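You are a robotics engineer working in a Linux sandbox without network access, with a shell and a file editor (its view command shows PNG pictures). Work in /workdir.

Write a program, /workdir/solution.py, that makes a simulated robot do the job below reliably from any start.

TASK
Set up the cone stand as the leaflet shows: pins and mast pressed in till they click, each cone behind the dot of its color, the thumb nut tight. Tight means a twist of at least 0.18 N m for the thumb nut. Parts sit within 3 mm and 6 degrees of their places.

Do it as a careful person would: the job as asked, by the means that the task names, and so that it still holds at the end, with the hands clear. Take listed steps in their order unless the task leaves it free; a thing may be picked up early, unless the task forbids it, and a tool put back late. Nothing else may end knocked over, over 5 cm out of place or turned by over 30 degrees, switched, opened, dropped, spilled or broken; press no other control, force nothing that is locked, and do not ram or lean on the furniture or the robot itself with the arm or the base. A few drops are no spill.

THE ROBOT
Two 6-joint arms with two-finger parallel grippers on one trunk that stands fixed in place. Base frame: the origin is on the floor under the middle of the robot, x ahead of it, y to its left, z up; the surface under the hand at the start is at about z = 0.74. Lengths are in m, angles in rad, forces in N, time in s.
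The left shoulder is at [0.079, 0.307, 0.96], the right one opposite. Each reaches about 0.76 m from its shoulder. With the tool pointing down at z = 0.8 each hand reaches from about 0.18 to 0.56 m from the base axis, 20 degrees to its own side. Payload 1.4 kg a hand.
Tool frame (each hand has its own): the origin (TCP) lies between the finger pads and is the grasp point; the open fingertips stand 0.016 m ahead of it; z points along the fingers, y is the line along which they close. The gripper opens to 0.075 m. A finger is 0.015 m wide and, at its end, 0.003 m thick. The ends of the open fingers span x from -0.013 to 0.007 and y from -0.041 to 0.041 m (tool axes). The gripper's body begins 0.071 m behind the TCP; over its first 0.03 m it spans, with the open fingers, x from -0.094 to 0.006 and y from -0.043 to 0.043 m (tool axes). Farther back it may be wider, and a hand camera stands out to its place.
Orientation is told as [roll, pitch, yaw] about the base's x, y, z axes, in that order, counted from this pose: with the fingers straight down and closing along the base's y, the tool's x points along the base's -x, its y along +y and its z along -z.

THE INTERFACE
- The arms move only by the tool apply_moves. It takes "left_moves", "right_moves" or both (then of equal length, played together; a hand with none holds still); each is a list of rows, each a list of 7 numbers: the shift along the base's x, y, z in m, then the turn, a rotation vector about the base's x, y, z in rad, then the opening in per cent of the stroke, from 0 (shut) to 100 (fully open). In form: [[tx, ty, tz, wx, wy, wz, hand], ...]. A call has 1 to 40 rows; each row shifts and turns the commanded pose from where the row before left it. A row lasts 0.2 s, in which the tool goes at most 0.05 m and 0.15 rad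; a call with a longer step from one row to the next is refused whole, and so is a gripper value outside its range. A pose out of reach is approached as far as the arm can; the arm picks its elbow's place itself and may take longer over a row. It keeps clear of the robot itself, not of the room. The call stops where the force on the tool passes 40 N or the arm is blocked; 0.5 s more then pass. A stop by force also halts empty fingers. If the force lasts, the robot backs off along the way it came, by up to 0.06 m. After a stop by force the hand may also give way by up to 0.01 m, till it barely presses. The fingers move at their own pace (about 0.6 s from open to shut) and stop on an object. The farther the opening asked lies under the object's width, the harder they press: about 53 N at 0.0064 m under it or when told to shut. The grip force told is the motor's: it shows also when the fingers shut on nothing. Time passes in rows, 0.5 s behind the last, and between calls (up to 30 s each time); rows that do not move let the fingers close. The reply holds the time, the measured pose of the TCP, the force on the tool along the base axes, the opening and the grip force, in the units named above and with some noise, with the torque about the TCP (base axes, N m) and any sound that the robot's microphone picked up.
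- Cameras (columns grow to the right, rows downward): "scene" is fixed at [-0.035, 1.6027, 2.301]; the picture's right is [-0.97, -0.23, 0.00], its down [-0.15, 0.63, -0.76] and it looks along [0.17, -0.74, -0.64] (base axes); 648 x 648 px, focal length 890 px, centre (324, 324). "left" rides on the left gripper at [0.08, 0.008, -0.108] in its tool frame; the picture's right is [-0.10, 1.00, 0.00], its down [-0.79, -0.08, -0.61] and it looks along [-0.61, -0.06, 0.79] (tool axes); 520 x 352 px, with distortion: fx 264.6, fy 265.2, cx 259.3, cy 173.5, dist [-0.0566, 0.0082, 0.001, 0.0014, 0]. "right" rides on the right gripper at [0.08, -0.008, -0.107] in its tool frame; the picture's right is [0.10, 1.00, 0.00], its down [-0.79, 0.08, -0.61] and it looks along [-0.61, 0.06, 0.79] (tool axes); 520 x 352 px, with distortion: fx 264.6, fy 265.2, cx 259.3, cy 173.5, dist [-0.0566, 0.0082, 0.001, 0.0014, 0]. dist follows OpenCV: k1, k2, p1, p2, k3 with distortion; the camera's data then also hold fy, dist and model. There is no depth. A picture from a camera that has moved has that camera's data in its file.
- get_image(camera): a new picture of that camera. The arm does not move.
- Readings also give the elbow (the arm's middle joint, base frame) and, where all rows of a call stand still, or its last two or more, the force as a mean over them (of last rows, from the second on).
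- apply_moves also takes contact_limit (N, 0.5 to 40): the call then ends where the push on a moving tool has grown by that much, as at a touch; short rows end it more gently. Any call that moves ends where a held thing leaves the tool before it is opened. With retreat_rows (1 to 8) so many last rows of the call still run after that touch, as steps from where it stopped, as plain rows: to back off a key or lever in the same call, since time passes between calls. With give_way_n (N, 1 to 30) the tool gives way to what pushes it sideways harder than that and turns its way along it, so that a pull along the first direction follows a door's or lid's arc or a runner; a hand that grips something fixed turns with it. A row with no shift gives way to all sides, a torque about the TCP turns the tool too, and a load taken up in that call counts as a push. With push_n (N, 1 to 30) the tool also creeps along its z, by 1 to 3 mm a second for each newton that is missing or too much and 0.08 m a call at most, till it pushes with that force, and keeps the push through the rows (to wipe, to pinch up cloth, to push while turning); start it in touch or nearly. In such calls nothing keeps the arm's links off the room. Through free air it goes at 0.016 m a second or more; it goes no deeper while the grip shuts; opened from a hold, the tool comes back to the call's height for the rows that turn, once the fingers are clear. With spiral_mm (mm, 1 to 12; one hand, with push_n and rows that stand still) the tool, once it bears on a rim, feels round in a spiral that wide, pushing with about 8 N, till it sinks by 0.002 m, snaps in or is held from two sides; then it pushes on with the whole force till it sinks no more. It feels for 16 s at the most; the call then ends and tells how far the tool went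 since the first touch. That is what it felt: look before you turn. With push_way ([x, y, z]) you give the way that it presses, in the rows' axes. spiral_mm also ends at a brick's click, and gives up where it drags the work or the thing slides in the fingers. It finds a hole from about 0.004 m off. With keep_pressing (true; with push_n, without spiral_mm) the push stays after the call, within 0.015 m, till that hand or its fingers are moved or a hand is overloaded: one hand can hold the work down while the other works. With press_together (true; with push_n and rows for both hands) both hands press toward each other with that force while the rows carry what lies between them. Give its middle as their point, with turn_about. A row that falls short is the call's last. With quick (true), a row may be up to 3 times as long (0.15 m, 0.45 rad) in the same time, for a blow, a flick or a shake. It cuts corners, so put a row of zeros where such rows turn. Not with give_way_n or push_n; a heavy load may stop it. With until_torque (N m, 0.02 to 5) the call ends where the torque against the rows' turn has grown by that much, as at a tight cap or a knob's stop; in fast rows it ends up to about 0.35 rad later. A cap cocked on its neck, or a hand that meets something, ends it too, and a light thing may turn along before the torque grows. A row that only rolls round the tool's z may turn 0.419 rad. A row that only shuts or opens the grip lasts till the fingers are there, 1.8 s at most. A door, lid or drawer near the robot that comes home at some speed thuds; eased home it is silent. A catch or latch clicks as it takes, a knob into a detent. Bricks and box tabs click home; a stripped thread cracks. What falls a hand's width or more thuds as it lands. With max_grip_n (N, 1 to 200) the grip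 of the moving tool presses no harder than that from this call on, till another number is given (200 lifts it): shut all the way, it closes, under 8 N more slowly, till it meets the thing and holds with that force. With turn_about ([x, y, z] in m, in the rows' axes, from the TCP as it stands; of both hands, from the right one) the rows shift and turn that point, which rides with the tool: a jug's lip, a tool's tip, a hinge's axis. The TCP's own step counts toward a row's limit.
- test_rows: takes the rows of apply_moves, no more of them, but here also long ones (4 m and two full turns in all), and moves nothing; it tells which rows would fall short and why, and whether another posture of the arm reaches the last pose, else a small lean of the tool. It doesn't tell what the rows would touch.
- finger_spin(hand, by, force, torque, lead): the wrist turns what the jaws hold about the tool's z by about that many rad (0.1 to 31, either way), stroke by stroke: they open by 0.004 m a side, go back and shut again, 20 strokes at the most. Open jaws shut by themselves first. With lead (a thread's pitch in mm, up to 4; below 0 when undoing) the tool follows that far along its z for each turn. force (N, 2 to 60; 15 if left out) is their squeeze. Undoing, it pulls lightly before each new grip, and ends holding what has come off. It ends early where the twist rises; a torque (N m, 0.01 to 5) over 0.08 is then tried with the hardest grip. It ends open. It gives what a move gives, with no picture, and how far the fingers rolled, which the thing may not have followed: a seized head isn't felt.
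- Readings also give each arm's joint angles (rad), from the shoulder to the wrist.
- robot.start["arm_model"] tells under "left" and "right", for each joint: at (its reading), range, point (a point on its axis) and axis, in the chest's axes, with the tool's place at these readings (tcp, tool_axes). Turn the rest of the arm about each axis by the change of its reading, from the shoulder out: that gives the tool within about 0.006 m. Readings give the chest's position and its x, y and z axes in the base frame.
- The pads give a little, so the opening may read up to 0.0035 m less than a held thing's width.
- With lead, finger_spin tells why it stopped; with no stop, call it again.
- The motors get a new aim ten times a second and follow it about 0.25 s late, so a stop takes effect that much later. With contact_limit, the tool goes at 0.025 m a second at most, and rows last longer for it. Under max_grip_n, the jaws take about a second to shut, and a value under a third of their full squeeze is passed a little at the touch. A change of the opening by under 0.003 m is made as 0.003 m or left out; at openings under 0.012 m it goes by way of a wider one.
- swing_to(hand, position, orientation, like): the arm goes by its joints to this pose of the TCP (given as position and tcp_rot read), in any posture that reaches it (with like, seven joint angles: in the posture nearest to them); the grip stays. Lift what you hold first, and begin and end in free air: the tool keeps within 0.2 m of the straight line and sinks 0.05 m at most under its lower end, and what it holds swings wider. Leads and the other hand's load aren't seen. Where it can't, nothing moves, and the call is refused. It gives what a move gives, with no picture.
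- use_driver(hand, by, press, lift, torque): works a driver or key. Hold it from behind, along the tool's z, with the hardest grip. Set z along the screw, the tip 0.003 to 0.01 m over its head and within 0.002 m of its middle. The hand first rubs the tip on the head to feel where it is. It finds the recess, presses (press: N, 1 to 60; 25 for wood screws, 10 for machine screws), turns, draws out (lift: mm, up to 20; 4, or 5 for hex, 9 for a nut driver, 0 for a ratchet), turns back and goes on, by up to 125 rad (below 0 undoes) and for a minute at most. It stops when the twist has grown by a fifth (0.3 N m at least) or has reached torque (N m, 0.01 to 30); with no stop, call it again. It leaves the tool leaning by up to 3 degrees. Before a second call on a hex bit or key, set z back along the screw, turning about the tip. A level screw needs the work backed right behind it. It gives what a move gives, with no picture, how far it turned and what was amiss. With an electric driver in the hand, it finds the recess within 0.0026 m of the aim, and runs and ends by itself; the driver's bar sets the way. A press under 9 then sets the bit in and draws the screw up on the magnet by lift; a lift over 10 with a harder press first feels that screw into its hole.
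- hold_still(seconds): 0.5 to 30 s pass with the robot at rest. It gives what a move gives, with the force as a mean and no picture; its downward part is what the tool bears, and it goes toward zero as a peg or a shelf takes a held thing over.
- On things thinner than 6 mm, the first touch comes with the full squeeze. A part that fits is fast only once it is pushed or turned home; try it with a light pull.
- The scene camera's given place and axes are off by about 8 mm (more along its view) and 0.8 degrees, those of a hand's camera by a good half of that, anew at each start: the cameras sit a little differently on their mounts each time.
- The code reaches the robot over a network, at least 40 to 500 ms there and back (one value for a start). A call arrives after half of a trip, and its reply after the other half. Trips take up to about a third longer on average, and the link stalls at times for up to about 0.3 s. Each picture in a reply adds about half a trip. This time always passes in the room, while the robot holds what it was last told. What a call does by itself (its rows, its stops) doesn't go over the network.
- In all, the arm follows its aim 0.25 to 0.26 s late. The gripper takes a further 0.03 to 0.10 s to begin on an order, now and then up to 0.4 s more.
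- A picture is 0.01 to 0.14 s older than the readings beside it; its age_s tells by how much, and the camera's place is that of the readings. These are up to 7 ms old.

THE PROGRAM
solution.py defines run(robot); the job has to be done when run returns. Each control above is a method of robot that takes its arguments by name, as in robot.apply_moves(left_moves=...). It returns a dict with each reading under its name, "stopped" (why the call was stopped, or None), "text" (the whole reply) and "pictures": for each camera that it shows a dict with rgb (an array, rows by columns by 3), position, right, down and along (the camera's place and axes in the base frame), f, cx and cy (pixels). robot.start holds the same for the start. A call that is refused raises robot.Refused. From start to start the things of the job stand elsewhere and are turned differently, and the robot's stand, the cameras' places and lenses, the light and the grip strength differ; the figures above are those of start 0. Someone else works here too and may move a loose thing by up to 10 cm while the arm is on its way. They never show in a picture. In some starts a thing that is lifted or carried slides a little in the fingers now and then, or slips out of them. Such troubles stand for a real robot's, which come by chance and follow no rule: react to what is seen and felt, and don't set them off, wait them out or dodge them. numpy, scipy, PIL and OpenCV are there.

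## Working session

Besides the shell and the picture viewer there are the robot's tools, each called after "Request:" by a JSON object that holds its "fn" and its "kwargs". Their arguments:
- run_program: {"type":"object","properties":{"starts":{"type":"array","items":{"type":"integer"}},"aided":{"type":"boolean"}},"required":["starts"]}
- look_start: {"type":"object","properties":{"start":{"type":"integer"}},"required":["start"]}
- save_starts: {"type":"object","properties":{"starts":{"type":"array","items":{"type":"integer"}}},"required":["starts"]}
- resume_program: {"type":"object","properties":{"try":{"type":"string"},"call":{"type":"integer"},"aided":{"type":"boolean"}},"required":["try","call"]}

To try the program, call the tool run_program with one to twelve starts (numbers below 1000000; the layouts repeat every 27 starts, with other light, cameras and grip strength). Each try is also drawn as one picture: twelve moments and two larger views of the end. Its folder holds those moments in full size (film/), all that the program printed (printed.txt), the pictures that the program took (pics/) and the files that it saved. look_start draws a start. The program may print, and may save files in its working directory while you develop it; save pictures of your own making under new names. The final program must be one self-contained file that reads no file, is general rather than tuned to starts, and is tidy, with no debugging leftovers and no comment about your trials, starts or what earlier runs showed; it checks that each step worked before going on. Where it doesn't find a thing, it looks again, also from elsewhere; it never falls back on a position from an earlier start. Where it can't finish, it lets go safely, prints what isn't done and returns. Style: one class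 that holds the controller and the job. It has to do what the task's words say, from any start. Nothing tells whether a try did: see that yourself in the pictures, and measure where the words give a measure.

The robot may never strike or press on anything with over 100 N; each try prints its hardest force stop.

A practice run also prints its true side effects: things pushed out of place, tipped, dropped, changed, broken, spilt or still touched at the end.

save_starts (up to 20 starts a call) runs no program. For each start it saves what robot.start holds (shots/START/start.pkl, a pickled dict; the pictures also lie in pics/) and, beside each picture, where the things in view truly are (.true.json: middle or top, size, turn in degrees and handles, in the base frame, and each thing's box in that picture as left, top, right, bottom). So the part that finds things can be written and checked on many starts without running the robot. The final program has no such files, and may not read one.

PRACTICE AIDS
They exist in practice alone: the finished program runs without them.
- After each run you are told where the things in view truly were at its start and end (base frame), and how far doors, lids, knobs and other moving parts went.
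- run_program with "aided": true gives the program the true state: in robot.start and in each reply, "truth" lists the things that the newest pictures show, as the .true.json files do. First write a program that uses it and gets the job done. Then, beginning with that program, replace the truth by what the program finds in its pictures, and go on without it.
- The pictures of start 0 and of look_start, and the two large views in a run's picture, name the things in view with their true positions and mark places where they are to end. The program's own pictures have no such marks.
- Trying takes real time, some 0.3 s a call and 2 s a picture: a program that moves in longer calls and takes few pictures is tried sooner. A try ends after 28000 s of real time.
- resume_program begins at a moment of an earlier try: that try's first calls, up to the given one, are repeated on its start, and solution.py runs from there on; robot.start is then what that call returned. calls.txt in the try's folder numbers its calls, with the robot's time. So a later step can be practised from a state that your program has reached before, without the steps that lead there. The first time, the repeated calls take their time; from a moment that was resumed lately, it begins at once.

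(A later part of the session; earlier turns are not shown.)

```bash
cd /workdir && ls && wc -l src/*.py
```

```text
__pycache__
a2.py
a3.py
a4.py
a5.py
a6.py
cal.pkl
cam.py
dev.py
dump.py
dump.txt
dump2.py
e1.py
e10.py
e11.py
e12.py
e13.py
e14.py
e15.py
e16.py
e17.py
e18.py
e19.py
e2.py
e20.py
e21.py
e22.py
e23.py
e24.py
e25.py
e26.py
e27.py
e28.py
e3.py
e4.py
e5.py
e6.py
e7.py
e8.py
e9.py
ed.py
fin.py
kin.py
lg.sh
lib.py
mk.sh
mont.py
off.py
old
pics
runs
shots
shots.py
sm.py
solution.py
src
start0
t1.py
t10.py
t11.py
t12.py
t13.py
t14.py
t15.py
t16.py
t17.py
t18.py
t19.py
t2.py
t20.py
t21.py
t22.py
t23.py
t24.py
t25.py
t26.py
t27.py
t28.py
t29.py
t3.py
t30.py
t31.py
t32.py
t33.py
t34.py
t35.py
t36.py
t37.py
t38.py
t39.py
t4.py
t40.py
t41.py
t42.py
t43.py
t44.py
t45.py
t46.py
t47.py
t48.py
t49.py
t5.py
t50.py
t51.py
t52.py
t53.py
t54.py
t55.py
t56.py
t57.py
t6.py
t7.py
t8.py
t9.py
v
vw.py
x1.py
x2.py
x3.py
x4.py
x5.py
x6.py
x7.py
x8.py
xl.py
   276 src/a_geo.py
   320 src/b_vis.py
   349 src/c_parts.py
   501 src/d_ctl.py
   283 src/e_see.py
   237 src/f_plan.py
   520 src/g_job.py
  2486 total
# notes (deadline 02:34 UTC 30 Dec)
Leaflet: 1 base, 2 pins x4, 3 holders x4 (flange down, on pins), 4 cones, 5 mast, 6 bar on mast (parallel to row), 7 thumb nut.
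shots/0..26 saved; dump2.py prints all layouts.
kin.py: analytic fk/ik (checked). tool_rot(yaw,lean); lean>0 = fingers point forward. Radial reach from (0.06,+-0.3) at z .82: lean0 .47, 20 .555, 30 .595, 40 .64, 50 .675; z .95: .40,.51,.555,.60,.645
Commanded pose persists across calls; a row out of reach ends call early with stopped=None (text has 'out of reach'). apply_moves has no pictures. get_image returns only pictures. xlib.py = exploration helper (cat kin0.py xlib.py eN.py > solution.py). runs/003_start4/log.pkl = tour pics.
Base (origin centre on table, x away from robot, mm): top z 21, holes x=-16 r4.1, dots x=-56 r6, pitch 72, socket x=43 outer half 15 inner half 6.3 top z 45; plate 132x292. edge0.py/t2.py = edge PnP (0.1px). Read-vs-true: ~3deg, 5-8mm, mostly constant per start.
runs/004_start6,11/log.pkl: finger pics (tag finger) + calibration poses (tag cal). Base is loose & may be moved by 'someone' early (start 11: +55mm).
Joints: backlash-like deadband mrad ~[5,14,11,11,9,8]; decaying dither (8 rows, 1.5x) gives ~0.7mm. Real time ~0.7 s per sim s, 2 starts ran in parallel.
'arm would meet the other arm' also cuts a call short (cmd pose then = where it got to).
```

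```bash
cd /workdir && cat src/a_geo.py src/b_vis.py
```

```text
"""Sets up the cone stand: pins, holders, cones, mast, guide bar and thumb nut.

The arms' readings are off by millimetres and degrees, so the hand cameras do the measuring.
Each camera is first tied to its fingers, then both arms are calibrated on the stand's base, and
every part is found by fitting its outline to the edges in a picture.  Poses are 4 x 4 matrices.
"""
import copy
import functools
import itertools
import math
import re
from types import SimpleNamespace as Record

import cv2
import numpy as np
from scipy.linalg import block_diag
from scipy.ndimage import distance_transform_edt
from scipy.spatial.transform import Rotation

MM = 0.001
DEG = math.pi / 180
UP = np.array([0.0, 0.0, 1.0])
TABLE, TRAY, RIM = 0.74, 0.748, 0.755   # heights of the table, a tray's floor and its rim

# ------------------------------------------------------------------------------------ poses


def turn(vector):
    """Rotation matrix of a rotation vector."""
    return cv2.Rodrigues(np.asarray(vector, float))[0]


def turn_of(matrix):
    """Rotation vector of a rotation matrix."""
    return Rotation.from_matrix(matrix[:3, :3]).as_rotvec()


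def pose(position=(0, 0, 0), rotation=np.eye(3)):
    result = np.eye(4)
    result[:3, :3], result[:3, 3] = rotation, position
    return result


def shift(x=0.0, y=0.0, z=0.0):
    return pose((x, y, z))


def spin(angle):
    return pose(rotation=turn(UP * angle))


def on_table(x, y, yaw):
    return shift(x, y, TABLE) @ spin(yaw)


def nudge(step):
    """Pose of a six-vector: a shift and a rotation vector."""
    return pose(step[:3], turn(step[3:]))


def gap(start, end):
    """The six-vector that leads from one pose to another, in the first one's axes."""
    between = inverse(start) @ end
    return np.r_[between[:3, 3], turn_of(between)]


def inverse(frame):
    return pose(-frame[:3, 3] @ frame[:3, :3], frame[:3, :3].T)


def carry(frame, points):
    return np.asarray(points) @ frame[:3, :3].T + frame[:3, 3]


def place_of(frame):
    return frame[:3, 3]


def heading(frame):
    return math.atan2(frame[1, 0], frame[0, 0])


def tilt_of(frame):
    return math.acos(min(1.0, frame[2, 2]))


def lies(frame):
    """Whether a pose is that of a thing on its side."""
    return tilt_of(frame) > 50 * DEG


def wrap(angle, period=2 * math.pi):
    return (angle + period / 2) % period - period / 2


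def norm(vectors):
    return np.linalg.norm(vectors, axis=-1)


def unit(vectors):
    return vectors / (norm(vectors)[..., None] + 1e-12)


def skew(v):
    return np.array([[0, -v[2], v[1]], [v[2], 0, -v[0]], [-v[1], v[0], 0]])


def transport(frame):
    """Matrix that turns a six-vector in a frame's axes into one in its parent's axes."""
    rotation = frame[:3, :3]
    return np.block([[rotation, skew(frame[:3, 3]) @ rotation], [np.zeros((3, 3)), rotation]])


def spread(*sigmas):
    return np.diag(np.square(sigmas))


FINGERS_DOWN = np.diag([-1.0, 1.0, -1.0])


def hand_pose(position, yaw, lean):
    """Tool pose that faces along yaw, with the fingers leaning forward from straight down."""
    return pose(position, turn(UP * yaw) @ turn([0, -lean, 0]) @ FINGERS_DOWN)


# -------------------------------------------------------------------------------------- arm

SHOULDER_OUT, UPPER_ARM, FOREARM, WRIST = 0.02, 0.264, (0.245, 0.06), 0.074
WRIST_TO_TOOL = np.array([0.044, 0.0, 0.1663])
TOOL_AXES = np.array([[0, 0, 1.0], [0, 1, 0], [-1, 0, 0]])
JOINT_LOW = np.array([-2.0, -1.535, 0.035, -1.535, 0.035, -2.059])
JOINT_HIGH = np.array([2.0, 2.059, 3.054, 1.535, 3.106, 2.059])
JOINT_LAG = np.array([6, 13, 10, 10, 10, 8]) * 1e-3   # how far friction keeps each joint behind
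JOINT_STIFFNESS = np.array([80, 80, 80, 10, 10, 10.0])
# An arm's errors, and how large they may be: the joints' offsets, three joints' sag under the arm's
# weight, the tool's six-vector and the shoulder's shift.
ARM_ERRORS = np.r_[15, 20, 12, 50, 40, 50, 3, 3, 3, 2, 1, 3, 8, 4, 12, 30, 30, 30] * 1e-3


def shoulder(side):
    """Where the first joint's axis is; side is 1 for the right arm and -1 for the left."""
    return np.array([0.06, -0.3 * side, 0.96])


def rest_pose(side):
    return hand_pose((0.24, -0.45 * side, 1.03), -0.6 * side, 20 * DEG)


def forward(side, q):
    """Tool pose, joint places and joint axes for six joint angles."""
    first = turn((0, 0, side * q[0]))
    upper = first @ turn((0, q[1], 0))
    fore = upper @ turn((0, q[2] - math.pi / 2, 0))
    wrist = fore @ turn((0, q[3], 0))
    swung = wrist @ turn((0, 0, side * (math.pi / 2 - q[4])))
    tool = swung @ turn((side * q[5], 0, 0)) @ TOOL_AXES
    places = np.cumsum([shoulder(side), SHOULDER_OUT * first[:, 0], UPPER_ARM * upper[:, 2],
                        fore @ (FOREARM[0], 0, FOREARM[1]), WRIST * wrist[:, 0], 0 * UP], axis=0)
    axes = np.array([side * UP, *[first[:, 1]] * 3, -side * wrist[:, 2], side * swung[:, 0]])
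    return pose(places[5] + tool @ WRIST_TO_TOOL, tool), places, axes


def backward(side, tool):
    """Joint angles for a tool pose, or None if it is too far."""
    wrist = carry(tool, -WRIST_TO_TOOL) - shoulder(side)
    swing = math.atan2(wrist[1], wrist[0])
    m = turn((0, 0, -swing)) @ tool[:3, :3] @ TOOL_AXES.T
    pitch = math.atan2(-m[2, 0], m[0, 0])
    out = math.hypot(wrist[0], wrist[1]) - SHOULDER_OUT - WRIST * math.cos(pitch)
    up = wrist[2] + WRIST * math.sin(pitch)
    fore = math.hypot(*FOREARM)
    cosine = (out * out + up * up - UPPER_ARM ** 2 - fore ** 2) / (2 * UPPER_ARM * fore)
    if abs(cosine) > 1:
        return None
    bend = math.acos(cosine)
    q2 = math.atan2(out, up) - math.atan2(fore * math.sin(bend), UPPER_ARM + fore * cosine)
    q3 = bend + math.atan2(FOREARM[1], FOREARM[0])
    return np.array([side * swing, q2, q3, pitch - q2 - q3 + math.pi / 2,
                     math.pi / 2 - side * math.asin(max(-1.0, min(1.0, m[1, 0]))),
                     side * math.atan2(-m[1, 2], m[1, 1])])


def joint_room(q):
    """How far the joints are from their ends and the elbow from being stretched."""
    if q is None:
        return -1.0
    return min((q - JOINT_LOW).min(), (JOINT_HIGH - q).min(), (q[2] - 0.4) / 3)


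def lead_for(side, q, point, force):
    """How far the command must lead the soft joints for them to put a force on a point."""
    _, places, axes = forward(side, q)
    return (np.cross(point - places, force) * axes).sum(1) / JOINT_STIFFNESS


def weight_torques(q):
    """Rough torque of the arm's own weight on the shoulder, elbow and wrist."""
    fore = q[1] + q[2] - math.pi / 2
    wrist = 1.6 * math.cos(fore + q[3])
    elbow = wrist + 4.5 * math.cos(fore - 0.24)
    return np.array([elbow + 7.6 * math.sin(q[1]), elbow, wrist])


def joint_errors(errors, q):
    """True minus read joint angles."""
    return errors[:6] + np.r_[0, errors[6:9] * weight_torques(q), 0, 0]


def true_tool(side, errors, q):
    return pose(errors[15:]) @ forward(side, q + joint_errors(errors, q))[0] @ nudge(errors[9:15])


def arm_doubt(side):
    """The covariance of an arm's errors, given that straight ahead they move the TCP by little."""
    tool = hand_pose(shoulder(side) + (0.3, 0, -0.08), 0, 0)
    q = backward(side, tool)
    slopes = np.array([place_of(true_tool(side, 1e-5 * axis, q) - tool) for axis in np.eye(18)]) / 1e-5
    return np.linalg.inv(spread(*1 / ARM_ERRORS) + slopes @ slopes.T / (3 * MM) ** 2)


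def read_joints(side, errors, tool):
    """The joint readings at which the tool truly has this pose, or None."""
    true = backward(side, pose(-errors[15:]) @ tool @ inverse(nudge(errors[9:15])))
    if true is None:
        return None
    return true - joint_errors(errors, true - errors[:6])


# -------------------------------------------------------------------------------- clearance

FINGER_BALLS = 24


@functools.lru_cache(64)
def hand_balls(opening):
    """Balls (x, y, z, radius) in the tool frame that fill the fingers, gripper and camera."""
    finger = [(4, 1.5, 13, 3), (-4, 1.5, 13, 3), (3, 3, 0, 4), (-12, 3, 0, 4), (2, 5, -15, 6),
              (-25, 5, -15, 6), (-2, 9, -35, 10), (-22, 9, -35, 10), (-40, 7, -35, 8),
              (-6, 14, -58, 15), (-32, 14, -58, 15), (-58, 12, -58, 14)]
    balls = [(x, s * (y + opening / MM / 2), z, r) for x, y, z, r in finger for s in (-1, 1)]
    balls += [(x, y, -85, 20) for x in (-12, -44, -76) for y in (-28, 0, 28)]
    balls += [(-44, 0, -125, 35), (-44, 0, -165, 38), (-95, 0, -165, 35)]
    balls += [(x, 0, -118, 9) for x in (0, 20, 40, 60)] + [(88, 0, -118, 19)]
    return np.array(balls) * MM


def block(frame, half_x, half_y, radius, low, high):
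    """An upright obstacle with a rounded rectangle as its footprint."""
    return [*frame[:2, 3], heading(frame), half_x, half_y, radius, low, high]


def floor(height):
    return block(shift(0.6), 0.45, 1.2, 0.0, 0.6, height)


def clearance(balls, blocks):
    """Least distance from any of the balls to any of the blocks."""
    x, y, yaw, half_x, half_y, radius, low, high = np.asarray(blocks).T
    dx, dy, z = balls[:, :1] - x, balls[:, 1:2] - y, balls[:, 2:3]
    along = np.maximum(abs(dx * np.cos(yaw) + dy * np.sin(yaw)) - half_x, 0)
    across = np.maximum(abs(dy * np.cos(yaw) - dx * np.sin(yaw)) - half_y, 0)
    beside, above = np.hypot(along, across) - radius, np.maximum(low - z, z - high)
    outside = np.hypot(np.maximum(beside, 0), np.maximum(above, 0))
    return (outside + np.minimum(np.maximum(beside, above), 0) - balls[:, 3:]).min()


def apart(balls, others):
    """Least distance between two sets of balls."""
    return (norm(balls[:, None, :3] - others[:, :3]) - balls[:, 3:] - others[:, 3]).min()


def limb_balls(side, q):
    """Balls along the forearm and the hand, as wide as the robot keeps its arms apart."""
    flange, places, _ = forward(side, q)
    line = [*np.linspace(places[2], places[3], 7), *np.linspace(places[4], carry(flange, (-0.044, 0, -0.09)), 4)]
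    return np.c_[line, np.full(len(line), 0.075)]

# --------------------------------------------------------------------------------- pictures

def make_shot(picture, camera):
    """A picture with its lens, the camera's pose and the layers that the edge search uses."""
    rgb = np.ascontiguousarray(picture['rgb'])
    smooth = cv2.GaussianBlur(rgb.astype(np.float32), (0, 0), 0.8)
    logs = cv2.GaussianBlur(np.log(smooth + 15), (0, 0), 1.0)
    return Record(rgb=rgb, smooth=smooth, camera=camera, hidden=np.zeros(rgb.shape[:2], np.uint8),
                  slope_u=cv2.Sobel(logs, -1, 1, 0) / 8, slope_v=cv2.Sobel(logs, -1, 0, 1) / 8,
                  focal=np.array([picture['f'], picture.get('fy', picture['f'])]),
                  centre=np.array([picture['cx'], picture['cy']]),
                  lens=np.array(picture.get('dist', np.zeros(5)), float))


def project(shot, points):
    """Pixels of points; those far outside the view all land outside the picture."""
    local = carry(inverse(shot.camera), points)
    flat = np.clip(local[..., :2] / np.maximum(local[..., 2:], 1e-3), -1.6, 1.6)
    x, y = flat[..., 0], flat[..., 1]
    k1, k2, p1, p2, k3 = shot.lens
    r = x * x + y * y
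    gain = 1 + r * (k1 + r * (k2 + r * k3))
    bent = np.stack([x * gain + 2 * p1 * x * y + p2 * (r + 2 * x * x),
                     y * gain + 2 * p2 * x * y + p1 * (r + 2 * y * y)], -1)
    return bent * shot.focal + shot.centre


def rays(shot, pixels):
    matrix = np.array([[shot.focal[0], 0, shot.centre[0]], [0, shot.focal[1], shot.centre[1]],
                       [0, 0, 1]])
    flat = cv2.undistortPoints(np.reshape(pixels, (-1, 1, 2)).astype(float), matrix, shot.lens)
    return np.c_[flat[:, 0], np.ones(len(flat))] @ shot.camera[:3, :3].T


def on_level(shot, pixels, height):
    """Where the rays of pixels meet a level plane."""
    way, eye = rays(shot, pixels), place_of(shot.camera)
    return eye + way * (height - eye[2]) / np.minimum(way[:, 2:], -1e-3)


def sample(layer, pixels):
    grid = np.float32(pixels).reshape(-1, pixels.shape[-2], 2)
    values = cv2.remap(layer, grid, None, cv2.INTER_LINEAR)
    return values.reshape(pixels.shape[:-1] + layer.shape[2:])


def in_view(shot, pixels, hidden=None):
    hidden = shot.hidden if hidden is None else hidden
    size = np.array(hidden.shape[::-1])
    index = np.clip(np.round(pixels), 0, size - 1).astype(int)
    inside = ((pixels > 3) & (pixels < size - 4)).all(-1)
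    return inside & (hidden[index[..., 1], index[..., 0]] == 0)


def cover(mask, shot, points, border=2):
    """Marks the convex hull of points in a mask."""
    hull = cv2.convexHull(np.int32(np.round(project(shot, points))))
    cv2.fillConvexPoly(mask, hull, 1)
    cv2.polylines(mask, [hull], True, 1, 2 * border + 1)


# An outline is an array of rows (point, tangent, shade).  Seen from the camera, it runs
# counterclockwise round what it bounds; shade is 1 where that is darker than its surround,
# -1 where it is lighter and 0 where it may be either.

def line(start, end, count, shade=0):
    start, end = np.array(start, float), np.array(end, float)
    steps = (np.arange(count)[:, None] + 1) / (count + 1)
    return np.c_[start + steps * (end - start), np.tile([*unit(end - start), shade], (count, 1))]


def arc(centre, radius, count, shade=0, middle=0.0, half=math.pi):
    angles = middle + half * (2 * np.arange(count) + 1 - count) / count
    out = np.c_[np.cos(angles), np.sin(angles), np.zeros(count)]
    return np.c_[centre + radius * out, np.cross(UP, out), np.full(count, shade)]


def frame_lines(centre, half_x, half_y, counts, shade=0):
    corners = centre + np.array([[1, -1, 0], [1, 1, 0], [-1, 1, 0], [-1, -1, 0]]) * (half_x, half_y, 0)
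    return np.vstack([line(corners[i], corners[(i + 1) % 4], counts[i % 2], shade) for i in range(4)])


def trace(shot, frame, outline):
    """Points, pixels, outward normals and shades of an outline at a pose."""
    rows = outline(carry(inverse(frame), place_of(shot.camera)))
    points = carry(frame, rows[:, :3])
    pixels = project(shot, points)
    along = unit(project(shot, points + 1e-4 * rows[:, 3:6] @ frame[:3, :3].T) - pixels)
    return points, pixels, np.c_[-along[:, 1], along[:, 0]], rows[:, 6]


def edge_strength(shot, pixels, normals, shades):
    """0 to 1: how clearly an edge of the right direction and shade lies at each pixel."""
    du, dv = sample(shot.slope_u, pixels), sample(shot.slope_v, pixels)
    across = du * normals[:, :1] + dv * normals[:, 1:]
    along = dv * normals[:, :1] - du * normals[:, 1:]
    right_way = across.sum(-1) * shades >= 0
    return np.clip((norm(across) - 0.7 * norm(along)) * right_way / 0.08, 0, 1)


def best_shift(views, frames, outline, offsets):
    """The pose, among all shifted by the offsets, whose outline lies best on edges in the views."""
    def scores(frame, shot, hidden):
        points, _, normals, shades = trace(shot, frame, outline)
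        pixels = project(shot, points + offsets[:, None])
        seen = in_view(shot, pixels, hidden)
        return (edge_strength(shot, pixels, normals, shades) * seen).sum(1) / (
            0.7 * seen.sum(1) + 0.3 * seen.sum(1).max() + 1)

    table = np.array([sum(scores(frame, *view) for view in views) for frame in frames])
    row, column = np.unravel_index(table.argmax(), table.shape)
    return pose(offsets[column]) @ frames[row]


def grid(step, *reaches):
    axes = [np.arange(-round(reach / step), round(reach / step) + 1) * step for reach in reaches]
    return np.stack(np.meshgrid(*axes), -1).reshape(-1, len(reaches))


def find_edges(shot, pixels, normals, shades, reach):
    """Offset along each normal of the strongest edge within reach, and its contrast."""
    steps = np.arange(-reach - 1, reach + 1.01, 0.5)
    profile = sample(shot.smooth, pixels[:, None] + steps[:, None] * normals[:, None])
    rise = profile[:, 2:] - profile[:, :-2]
    height = norm(rise) * (rise.sum(-1) * shades[:, None] >= 0)
    steps = steps[1:-1]
    peak = (height[:, 1:-1] >= height[:, :-2]) & (height[:, 1:-1] >= height[:, 2:])
    best = (peak * height[:, 1:-1] / (1 + (steps[1:-1] / reach) ** 2)).argmax(1)
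    rows = np.arange(len(pixels))
    before, top, after = height[rows, best], height[rows, best + 1], height[rows, best + 2]
    offsets = steps[best + 1] + 0.25 * (before - after) / np.minimum(before - 2 * top + after, -1e-6)
    found = peak[rows, best]
    return np.where(found, offsets, 0), found * top / (profile[rows, best + 2].mean(-1) + 15)


def sighting(shot, hidden, outline, frame, lever=np.eye(6)):
    """An outline that should show at a pose in a shot; the lever turns the unknowns into its move."""
    return Record(shot=shot, hidden=hidden, outline=outline, frame=frame, lever=lever)


def adjust(sights, doubt, reaches=(5, 4, 3, 2, 2)):
    """Finds the unknowns that lay all sights' outlines on edges; doubt is their covariance before.

    Light and blur make things look a little wider or slimmer, so each sight's swell is fitted too.
    Returns the unknowns and their covariance.  Each sight is left with its fitted pose, the count of
    its points in view, and the number and the share of those that found an edge.
    """
    size = len(doubt)
    known = block_diag(np.linalg.inv(doubt), np.eye(len(sights)) / 0.6 ** 2)
    state = np.zeros(len(known))

    def misses(k, extra=0.0):
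        sight = sights[k]
        frame = sight.frame @ nudge(sight.lever @ state[:size] + extra)
        return ((project(sight.shot, carry(frame, sight.points)) - sight.goals) * sight.normals).sum(1) + state[size + k]

    for reach in reaches:
        for sight in sights:
            frame = sight.frame @ nudge(sight.lever @ state[:size])
            points, pixels, normals, shades = trace(sight.shot, frame, sight.outline)
            offsets, contrast = find_edges(sight.shot, pixels, normals, shades, reach)
            seen = in_view(sight.shot, pixels, sight.hidden)
            sight.points, sight.normals = carry(inverse(frame), points)[seen], normals[seen]
            sight.goals = (pixels + offsets[:, None] * normals)[seen]
            sight.trust = np.clip((contrast[seen] - 0.03) / 0.12, 0, 1)
        for _ in range(3):
            information, pull = known, known @ state
            for k, sight in enumerate(sights):
                miss = misses(k)
                slopes = np.zeros((len(state), len(miss)))
                slopes[:size] = sight.lever.T @ [(misses(k, 1e-5 * axis) - miss) / 1e-5 for axis in np.eye(6)]
                slopes[size + k] = 1
                weighted = slopes * sight.trust / (1 + (3 * miss / reach) ** 2) ** 2 / 0.6 ** 2
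                information, pull = information + weighted @ slopes.T, pull + weighted @ miss
            state = state - np.linalg.solve(information, pull)
            state[size:] = np.clip(state[size:], -1, 1)
    for k, sight in enumerate(sights):
        sight.count, sight.hits = len(sight.trust), int(((abs(misses(k)) < 0.8) & (sight.trust > 0.15)).sum())
        sight.share, sight.frame = sight.hits / max(sight.count, 1), sight.frame @ nudge(sight.lever @ state[:size])
    return state[:size], np.linalg.inv(information)[:size, :size]


def fit_outline(view, outline, start, doubt, reaches=(4, 3, 2, 2)):
    """Fits one outline in a view, which is a shot and the mask of what is hidden in it."""
    fit = sighting(*view, outline, start)
    fit.doubt = adjust([fit], doubt, reaches)[1]
    return fit


# ---------------------------------------------------------------------------------- gripper

# The open fingers' outline as the left camera sees it (mm, tool frame); the right is its mirror.
FINGER_CORNERS = np.array([
    (7.5, -66.3, -63.7), (7.0, -45.0, -11.6), (7.0, -40.2, 15.8), (6.0, -37.9, 16.3),
    (-6.0, -37.4, 15.0), (-60.5, -39.7, -52.4), (-67.2, 41.2, -46.7), (-6.0, 37.4, 14.3),
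    (5.6, 37.9, 16.9), (6.9, 40.2, 16.1), (7.2, 45.0, -11.9), (7.2, 62.4, -53.4),
    (8.5, 2.8, -64.3), (7.9, 27.5, -63.9)]) * MM
FINGER_EDGES = [(0, 1, 10), (1, 2, 6), (2, 3, 2), (3, 4, 3), (4, 5, 14), (6, 7, 14), (7, 8, 3),
                (8, 9, 2), (9, 10, 6), (10, 11, 10), (12, 13, 6)]
STROKE = 0.075


def finger_outline(side):
    corners = FINGER_CORNERS * (1, -side, 1)
    rows = np.vstack([line(corners[a], corners[b], count, 1) for a, b, count in FINGER_EDGES])
    rows[:, 3:6] *= side
    return lambda eye: rows


def gripper_pieces(opening):
    """Corners of convex pieces that together fill the gripper, in the tool frame."""
    tip = [(7, 0, 16.5), (7, 3, 16.5), (-6, 0, 15.5), (-6, 3, 15.5)]
    knee = [(7.5, 0, -12), (7.5, 8, -12), (-30, 0, -12), (-30, 5, -12)]
    root = [(8, 2, -53), (8, 28, -53), (8, 2, -75), (8, 30, -75), (-75, 2, -60), (-75, 30, -75)]
    pieces = [(np.array(piece) * MM + (0, opening / 2, 0)) * (1, s, 1)
              for piece in (tip + knee, knee + root) for s in (-1, 1)]
    wide = max(0.05, opening / 2 + 0.03)
    return pieces + [np.array([(x, y, z) for x in (0.009, -0.09) for y in (-wide, wide)
                               for z in (-0.062, -0.1)])]


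# ------------------------------------------------------------------------------------- base
# Its frame lies on the table under its middle; x points away from the row of dots.

BASE_HALF = (0.066, 0.146)
BASE_TOP, SOCKET_TOP = 0.021, 0.045
SLOTS = np.array([1.5, 0.5, -0.5, -1.5]) * 0.072
HOLES = np.array([(-0.016, y, BASE_TOP) for y in SLOTS])
DOTS = np.array([(-0.056, y, BASE_TOP) for y in SLOTS])
SOCKET = np.array([0.043, 0.0, SOCKET_TOP])
PLAIN = np.array([(x, y, BASE_TOP) for x in (-0.036, 0.005) for y in np.linspace(-0.13, 0.13, 9)])
BASE_EDGES = np.vstack([arc(hole, 4 * MM, 16, 1) for hole in HOLES]
                       + [arc(dot, 5.9 * MM, 20, 1) for dot in DOTS]
                       + [frame_lines(SOCKET, 6.3 * MM, 6.3 * MM, (5, 5), 1),
                          frame_lines(SOCKET, 14.9 * MM, 14.9 * MM, (6, 6))])
BASE_RIM = frame_lines(UP * BASE_TOP, *BASE_HALF, (30, 14))
# How much red, green and blue a spot of each colour takes from the base's cream.
SPOTS = {'yellow': (0.05, 0.25, 0.97), 'green': (0.71, 0.37, 0.59), 'red': (0.2, 0.71, 0.68),
         'blue': (0.79, 0.59, 0.16), 'dark': (0.56, 0.57, 0.6)}


def base_outline(eye):
    """The base's marks and upper edges, but for those that lie close to a lower edge as seen from an eye."""
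    way = eye - BASE_RIM[:, :3]
    out = (way * np.cross(BASE_RIM[:, 3:6], UP)).sum(1)
    side = BASE_TOP * out / np.hypot(out, way[:, 2]) / norm(way)
    return np.vstack([BASE_EDGES, BASE_RIM[(side < 0.0015) | (side > 0.02)]])


def base_marks(shot):
    """Small spots on a light ground: their pixels, places and colour names."""
    low = shot.smooth.min(2)
    marks = []
    for size in (15, 41):
        kernel = cv2.getStructuringElement(cv2.MORPH_RECT, (size, size))
        ground = cv2.morphologyEx(shot.smooth, cv2.MORPH_CLOSE, kernel)
        spots = np.uint8((low < 0.74 * ground.min(2)) & (shot.hidden == 0))
        count, labels, stats, middles = cv2.connectedComponentsWithStats(spots)
        for index in range(1, count):
            left, top, width, height, area = stats[index]
            if area < 6 or max(width, height) > 1.3 * size or area < 0.5 * width * height:
                continue
            place = on_level(shot, middles[index], TABLE + BASE_TOP)[0]
            depth = carry(inverse(shot.camera), place)[2]
            if not 4 * MM < max(width, height) * depth / shot.focal[0] < 22 * MM:
                continue
            u, v = np.round(middles[index]).astype(int)
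            loss = unit(1 - shot.smooth[v, u] / (ground[v, u] + 1))
            name = min(SPOTS, key=lambda key: norm(loss - SPOTS[key]))
            if all(norm(mark.pixel - middles[index]) > 3 for mark in marks):
                marks.append(Record(pixel=middles[index], place=place, colour=name))
    return marks


def find_base(shot, colours=None):
    """The base's rough pose and its dots' colours from left to right, or None.

    With the colours known, two dots are enough; without them all four have to show.
    """
    marks = base_marks(shot)
    dots = [mark for mark in marks if mark.colour != 'dark']
    if len(dots) < 2:
        return None
    places = np.array([complex(*mark.place[:2]) for mark in marks])
    model = np.array([complex(*point[:2]) for point in (*DOTS, *HOLES)])
    best = None
    for one in dots:
        for other in dots:
            slots = (0, 3) if colours is None else [colours.index(m.colour) for m in (one, other)]
            if slots[0] >= slots[1]:
                continue
            start, end = complex(*one.place[:2]), complex(*other.place[:2])
            factor = (end - start) / (model[slots[1]] - model[slots[0]])
            if not 0.8 < abs(factor) < 1.25 or abs(np.angle(factor)) > 60 * DEG:
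                continue
            apart = abs((start + factor * (model - model[slots[0]]))[:, None] - places)
            match = [marks[row.argmin()] if row.min() < 8 * MM else None for row in apart]
            names = [mark and mark.colour for mark in match[:4]]
            if colours is None and set(names) != set(SPOTS) - {'dark'}:
                continue
            names = colours or names
            pairs = [(point, mark.pixel) for point, mark, name
                     in zip((*DOTS, *HOLES), match, names + ['dark'] * 4) if mark and mark.colour == name]
            if best is None or len(pairs) > len(best[0]):
                middle = start - factor * model[slots[0]]
                best = pairs, shift(middle.real, middle.imag, TABLE) @ spin(np.angle(factor)), names
    if best is None:
        return None
    pairs, start, names = best
    points, pixels = map(np.array, zip(*pairs))
    frame, known = start, np.linalg.inv(spread(0.05, 0.05, 0.01, 0.04, 0.04, 0.3))
    for _ in range(6):
        miss = (project(shot, carry(frame, points)) - pixels).ravel()
        slopes = np.array([(project(shot, carry(frame @ nudge(1e-5 * axis), points)) - pixels).ravel()
                           - miss for axis in np.eye(6)]) / 1e-5
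        frame = frame @ nudge(-np.linalg.solve(known + slopes @ slopes.T,
                                               slopes @ miss + known @ gap(start, frame)))
    return Record(frame=frame, colours=names, marks=len(pairs))
```

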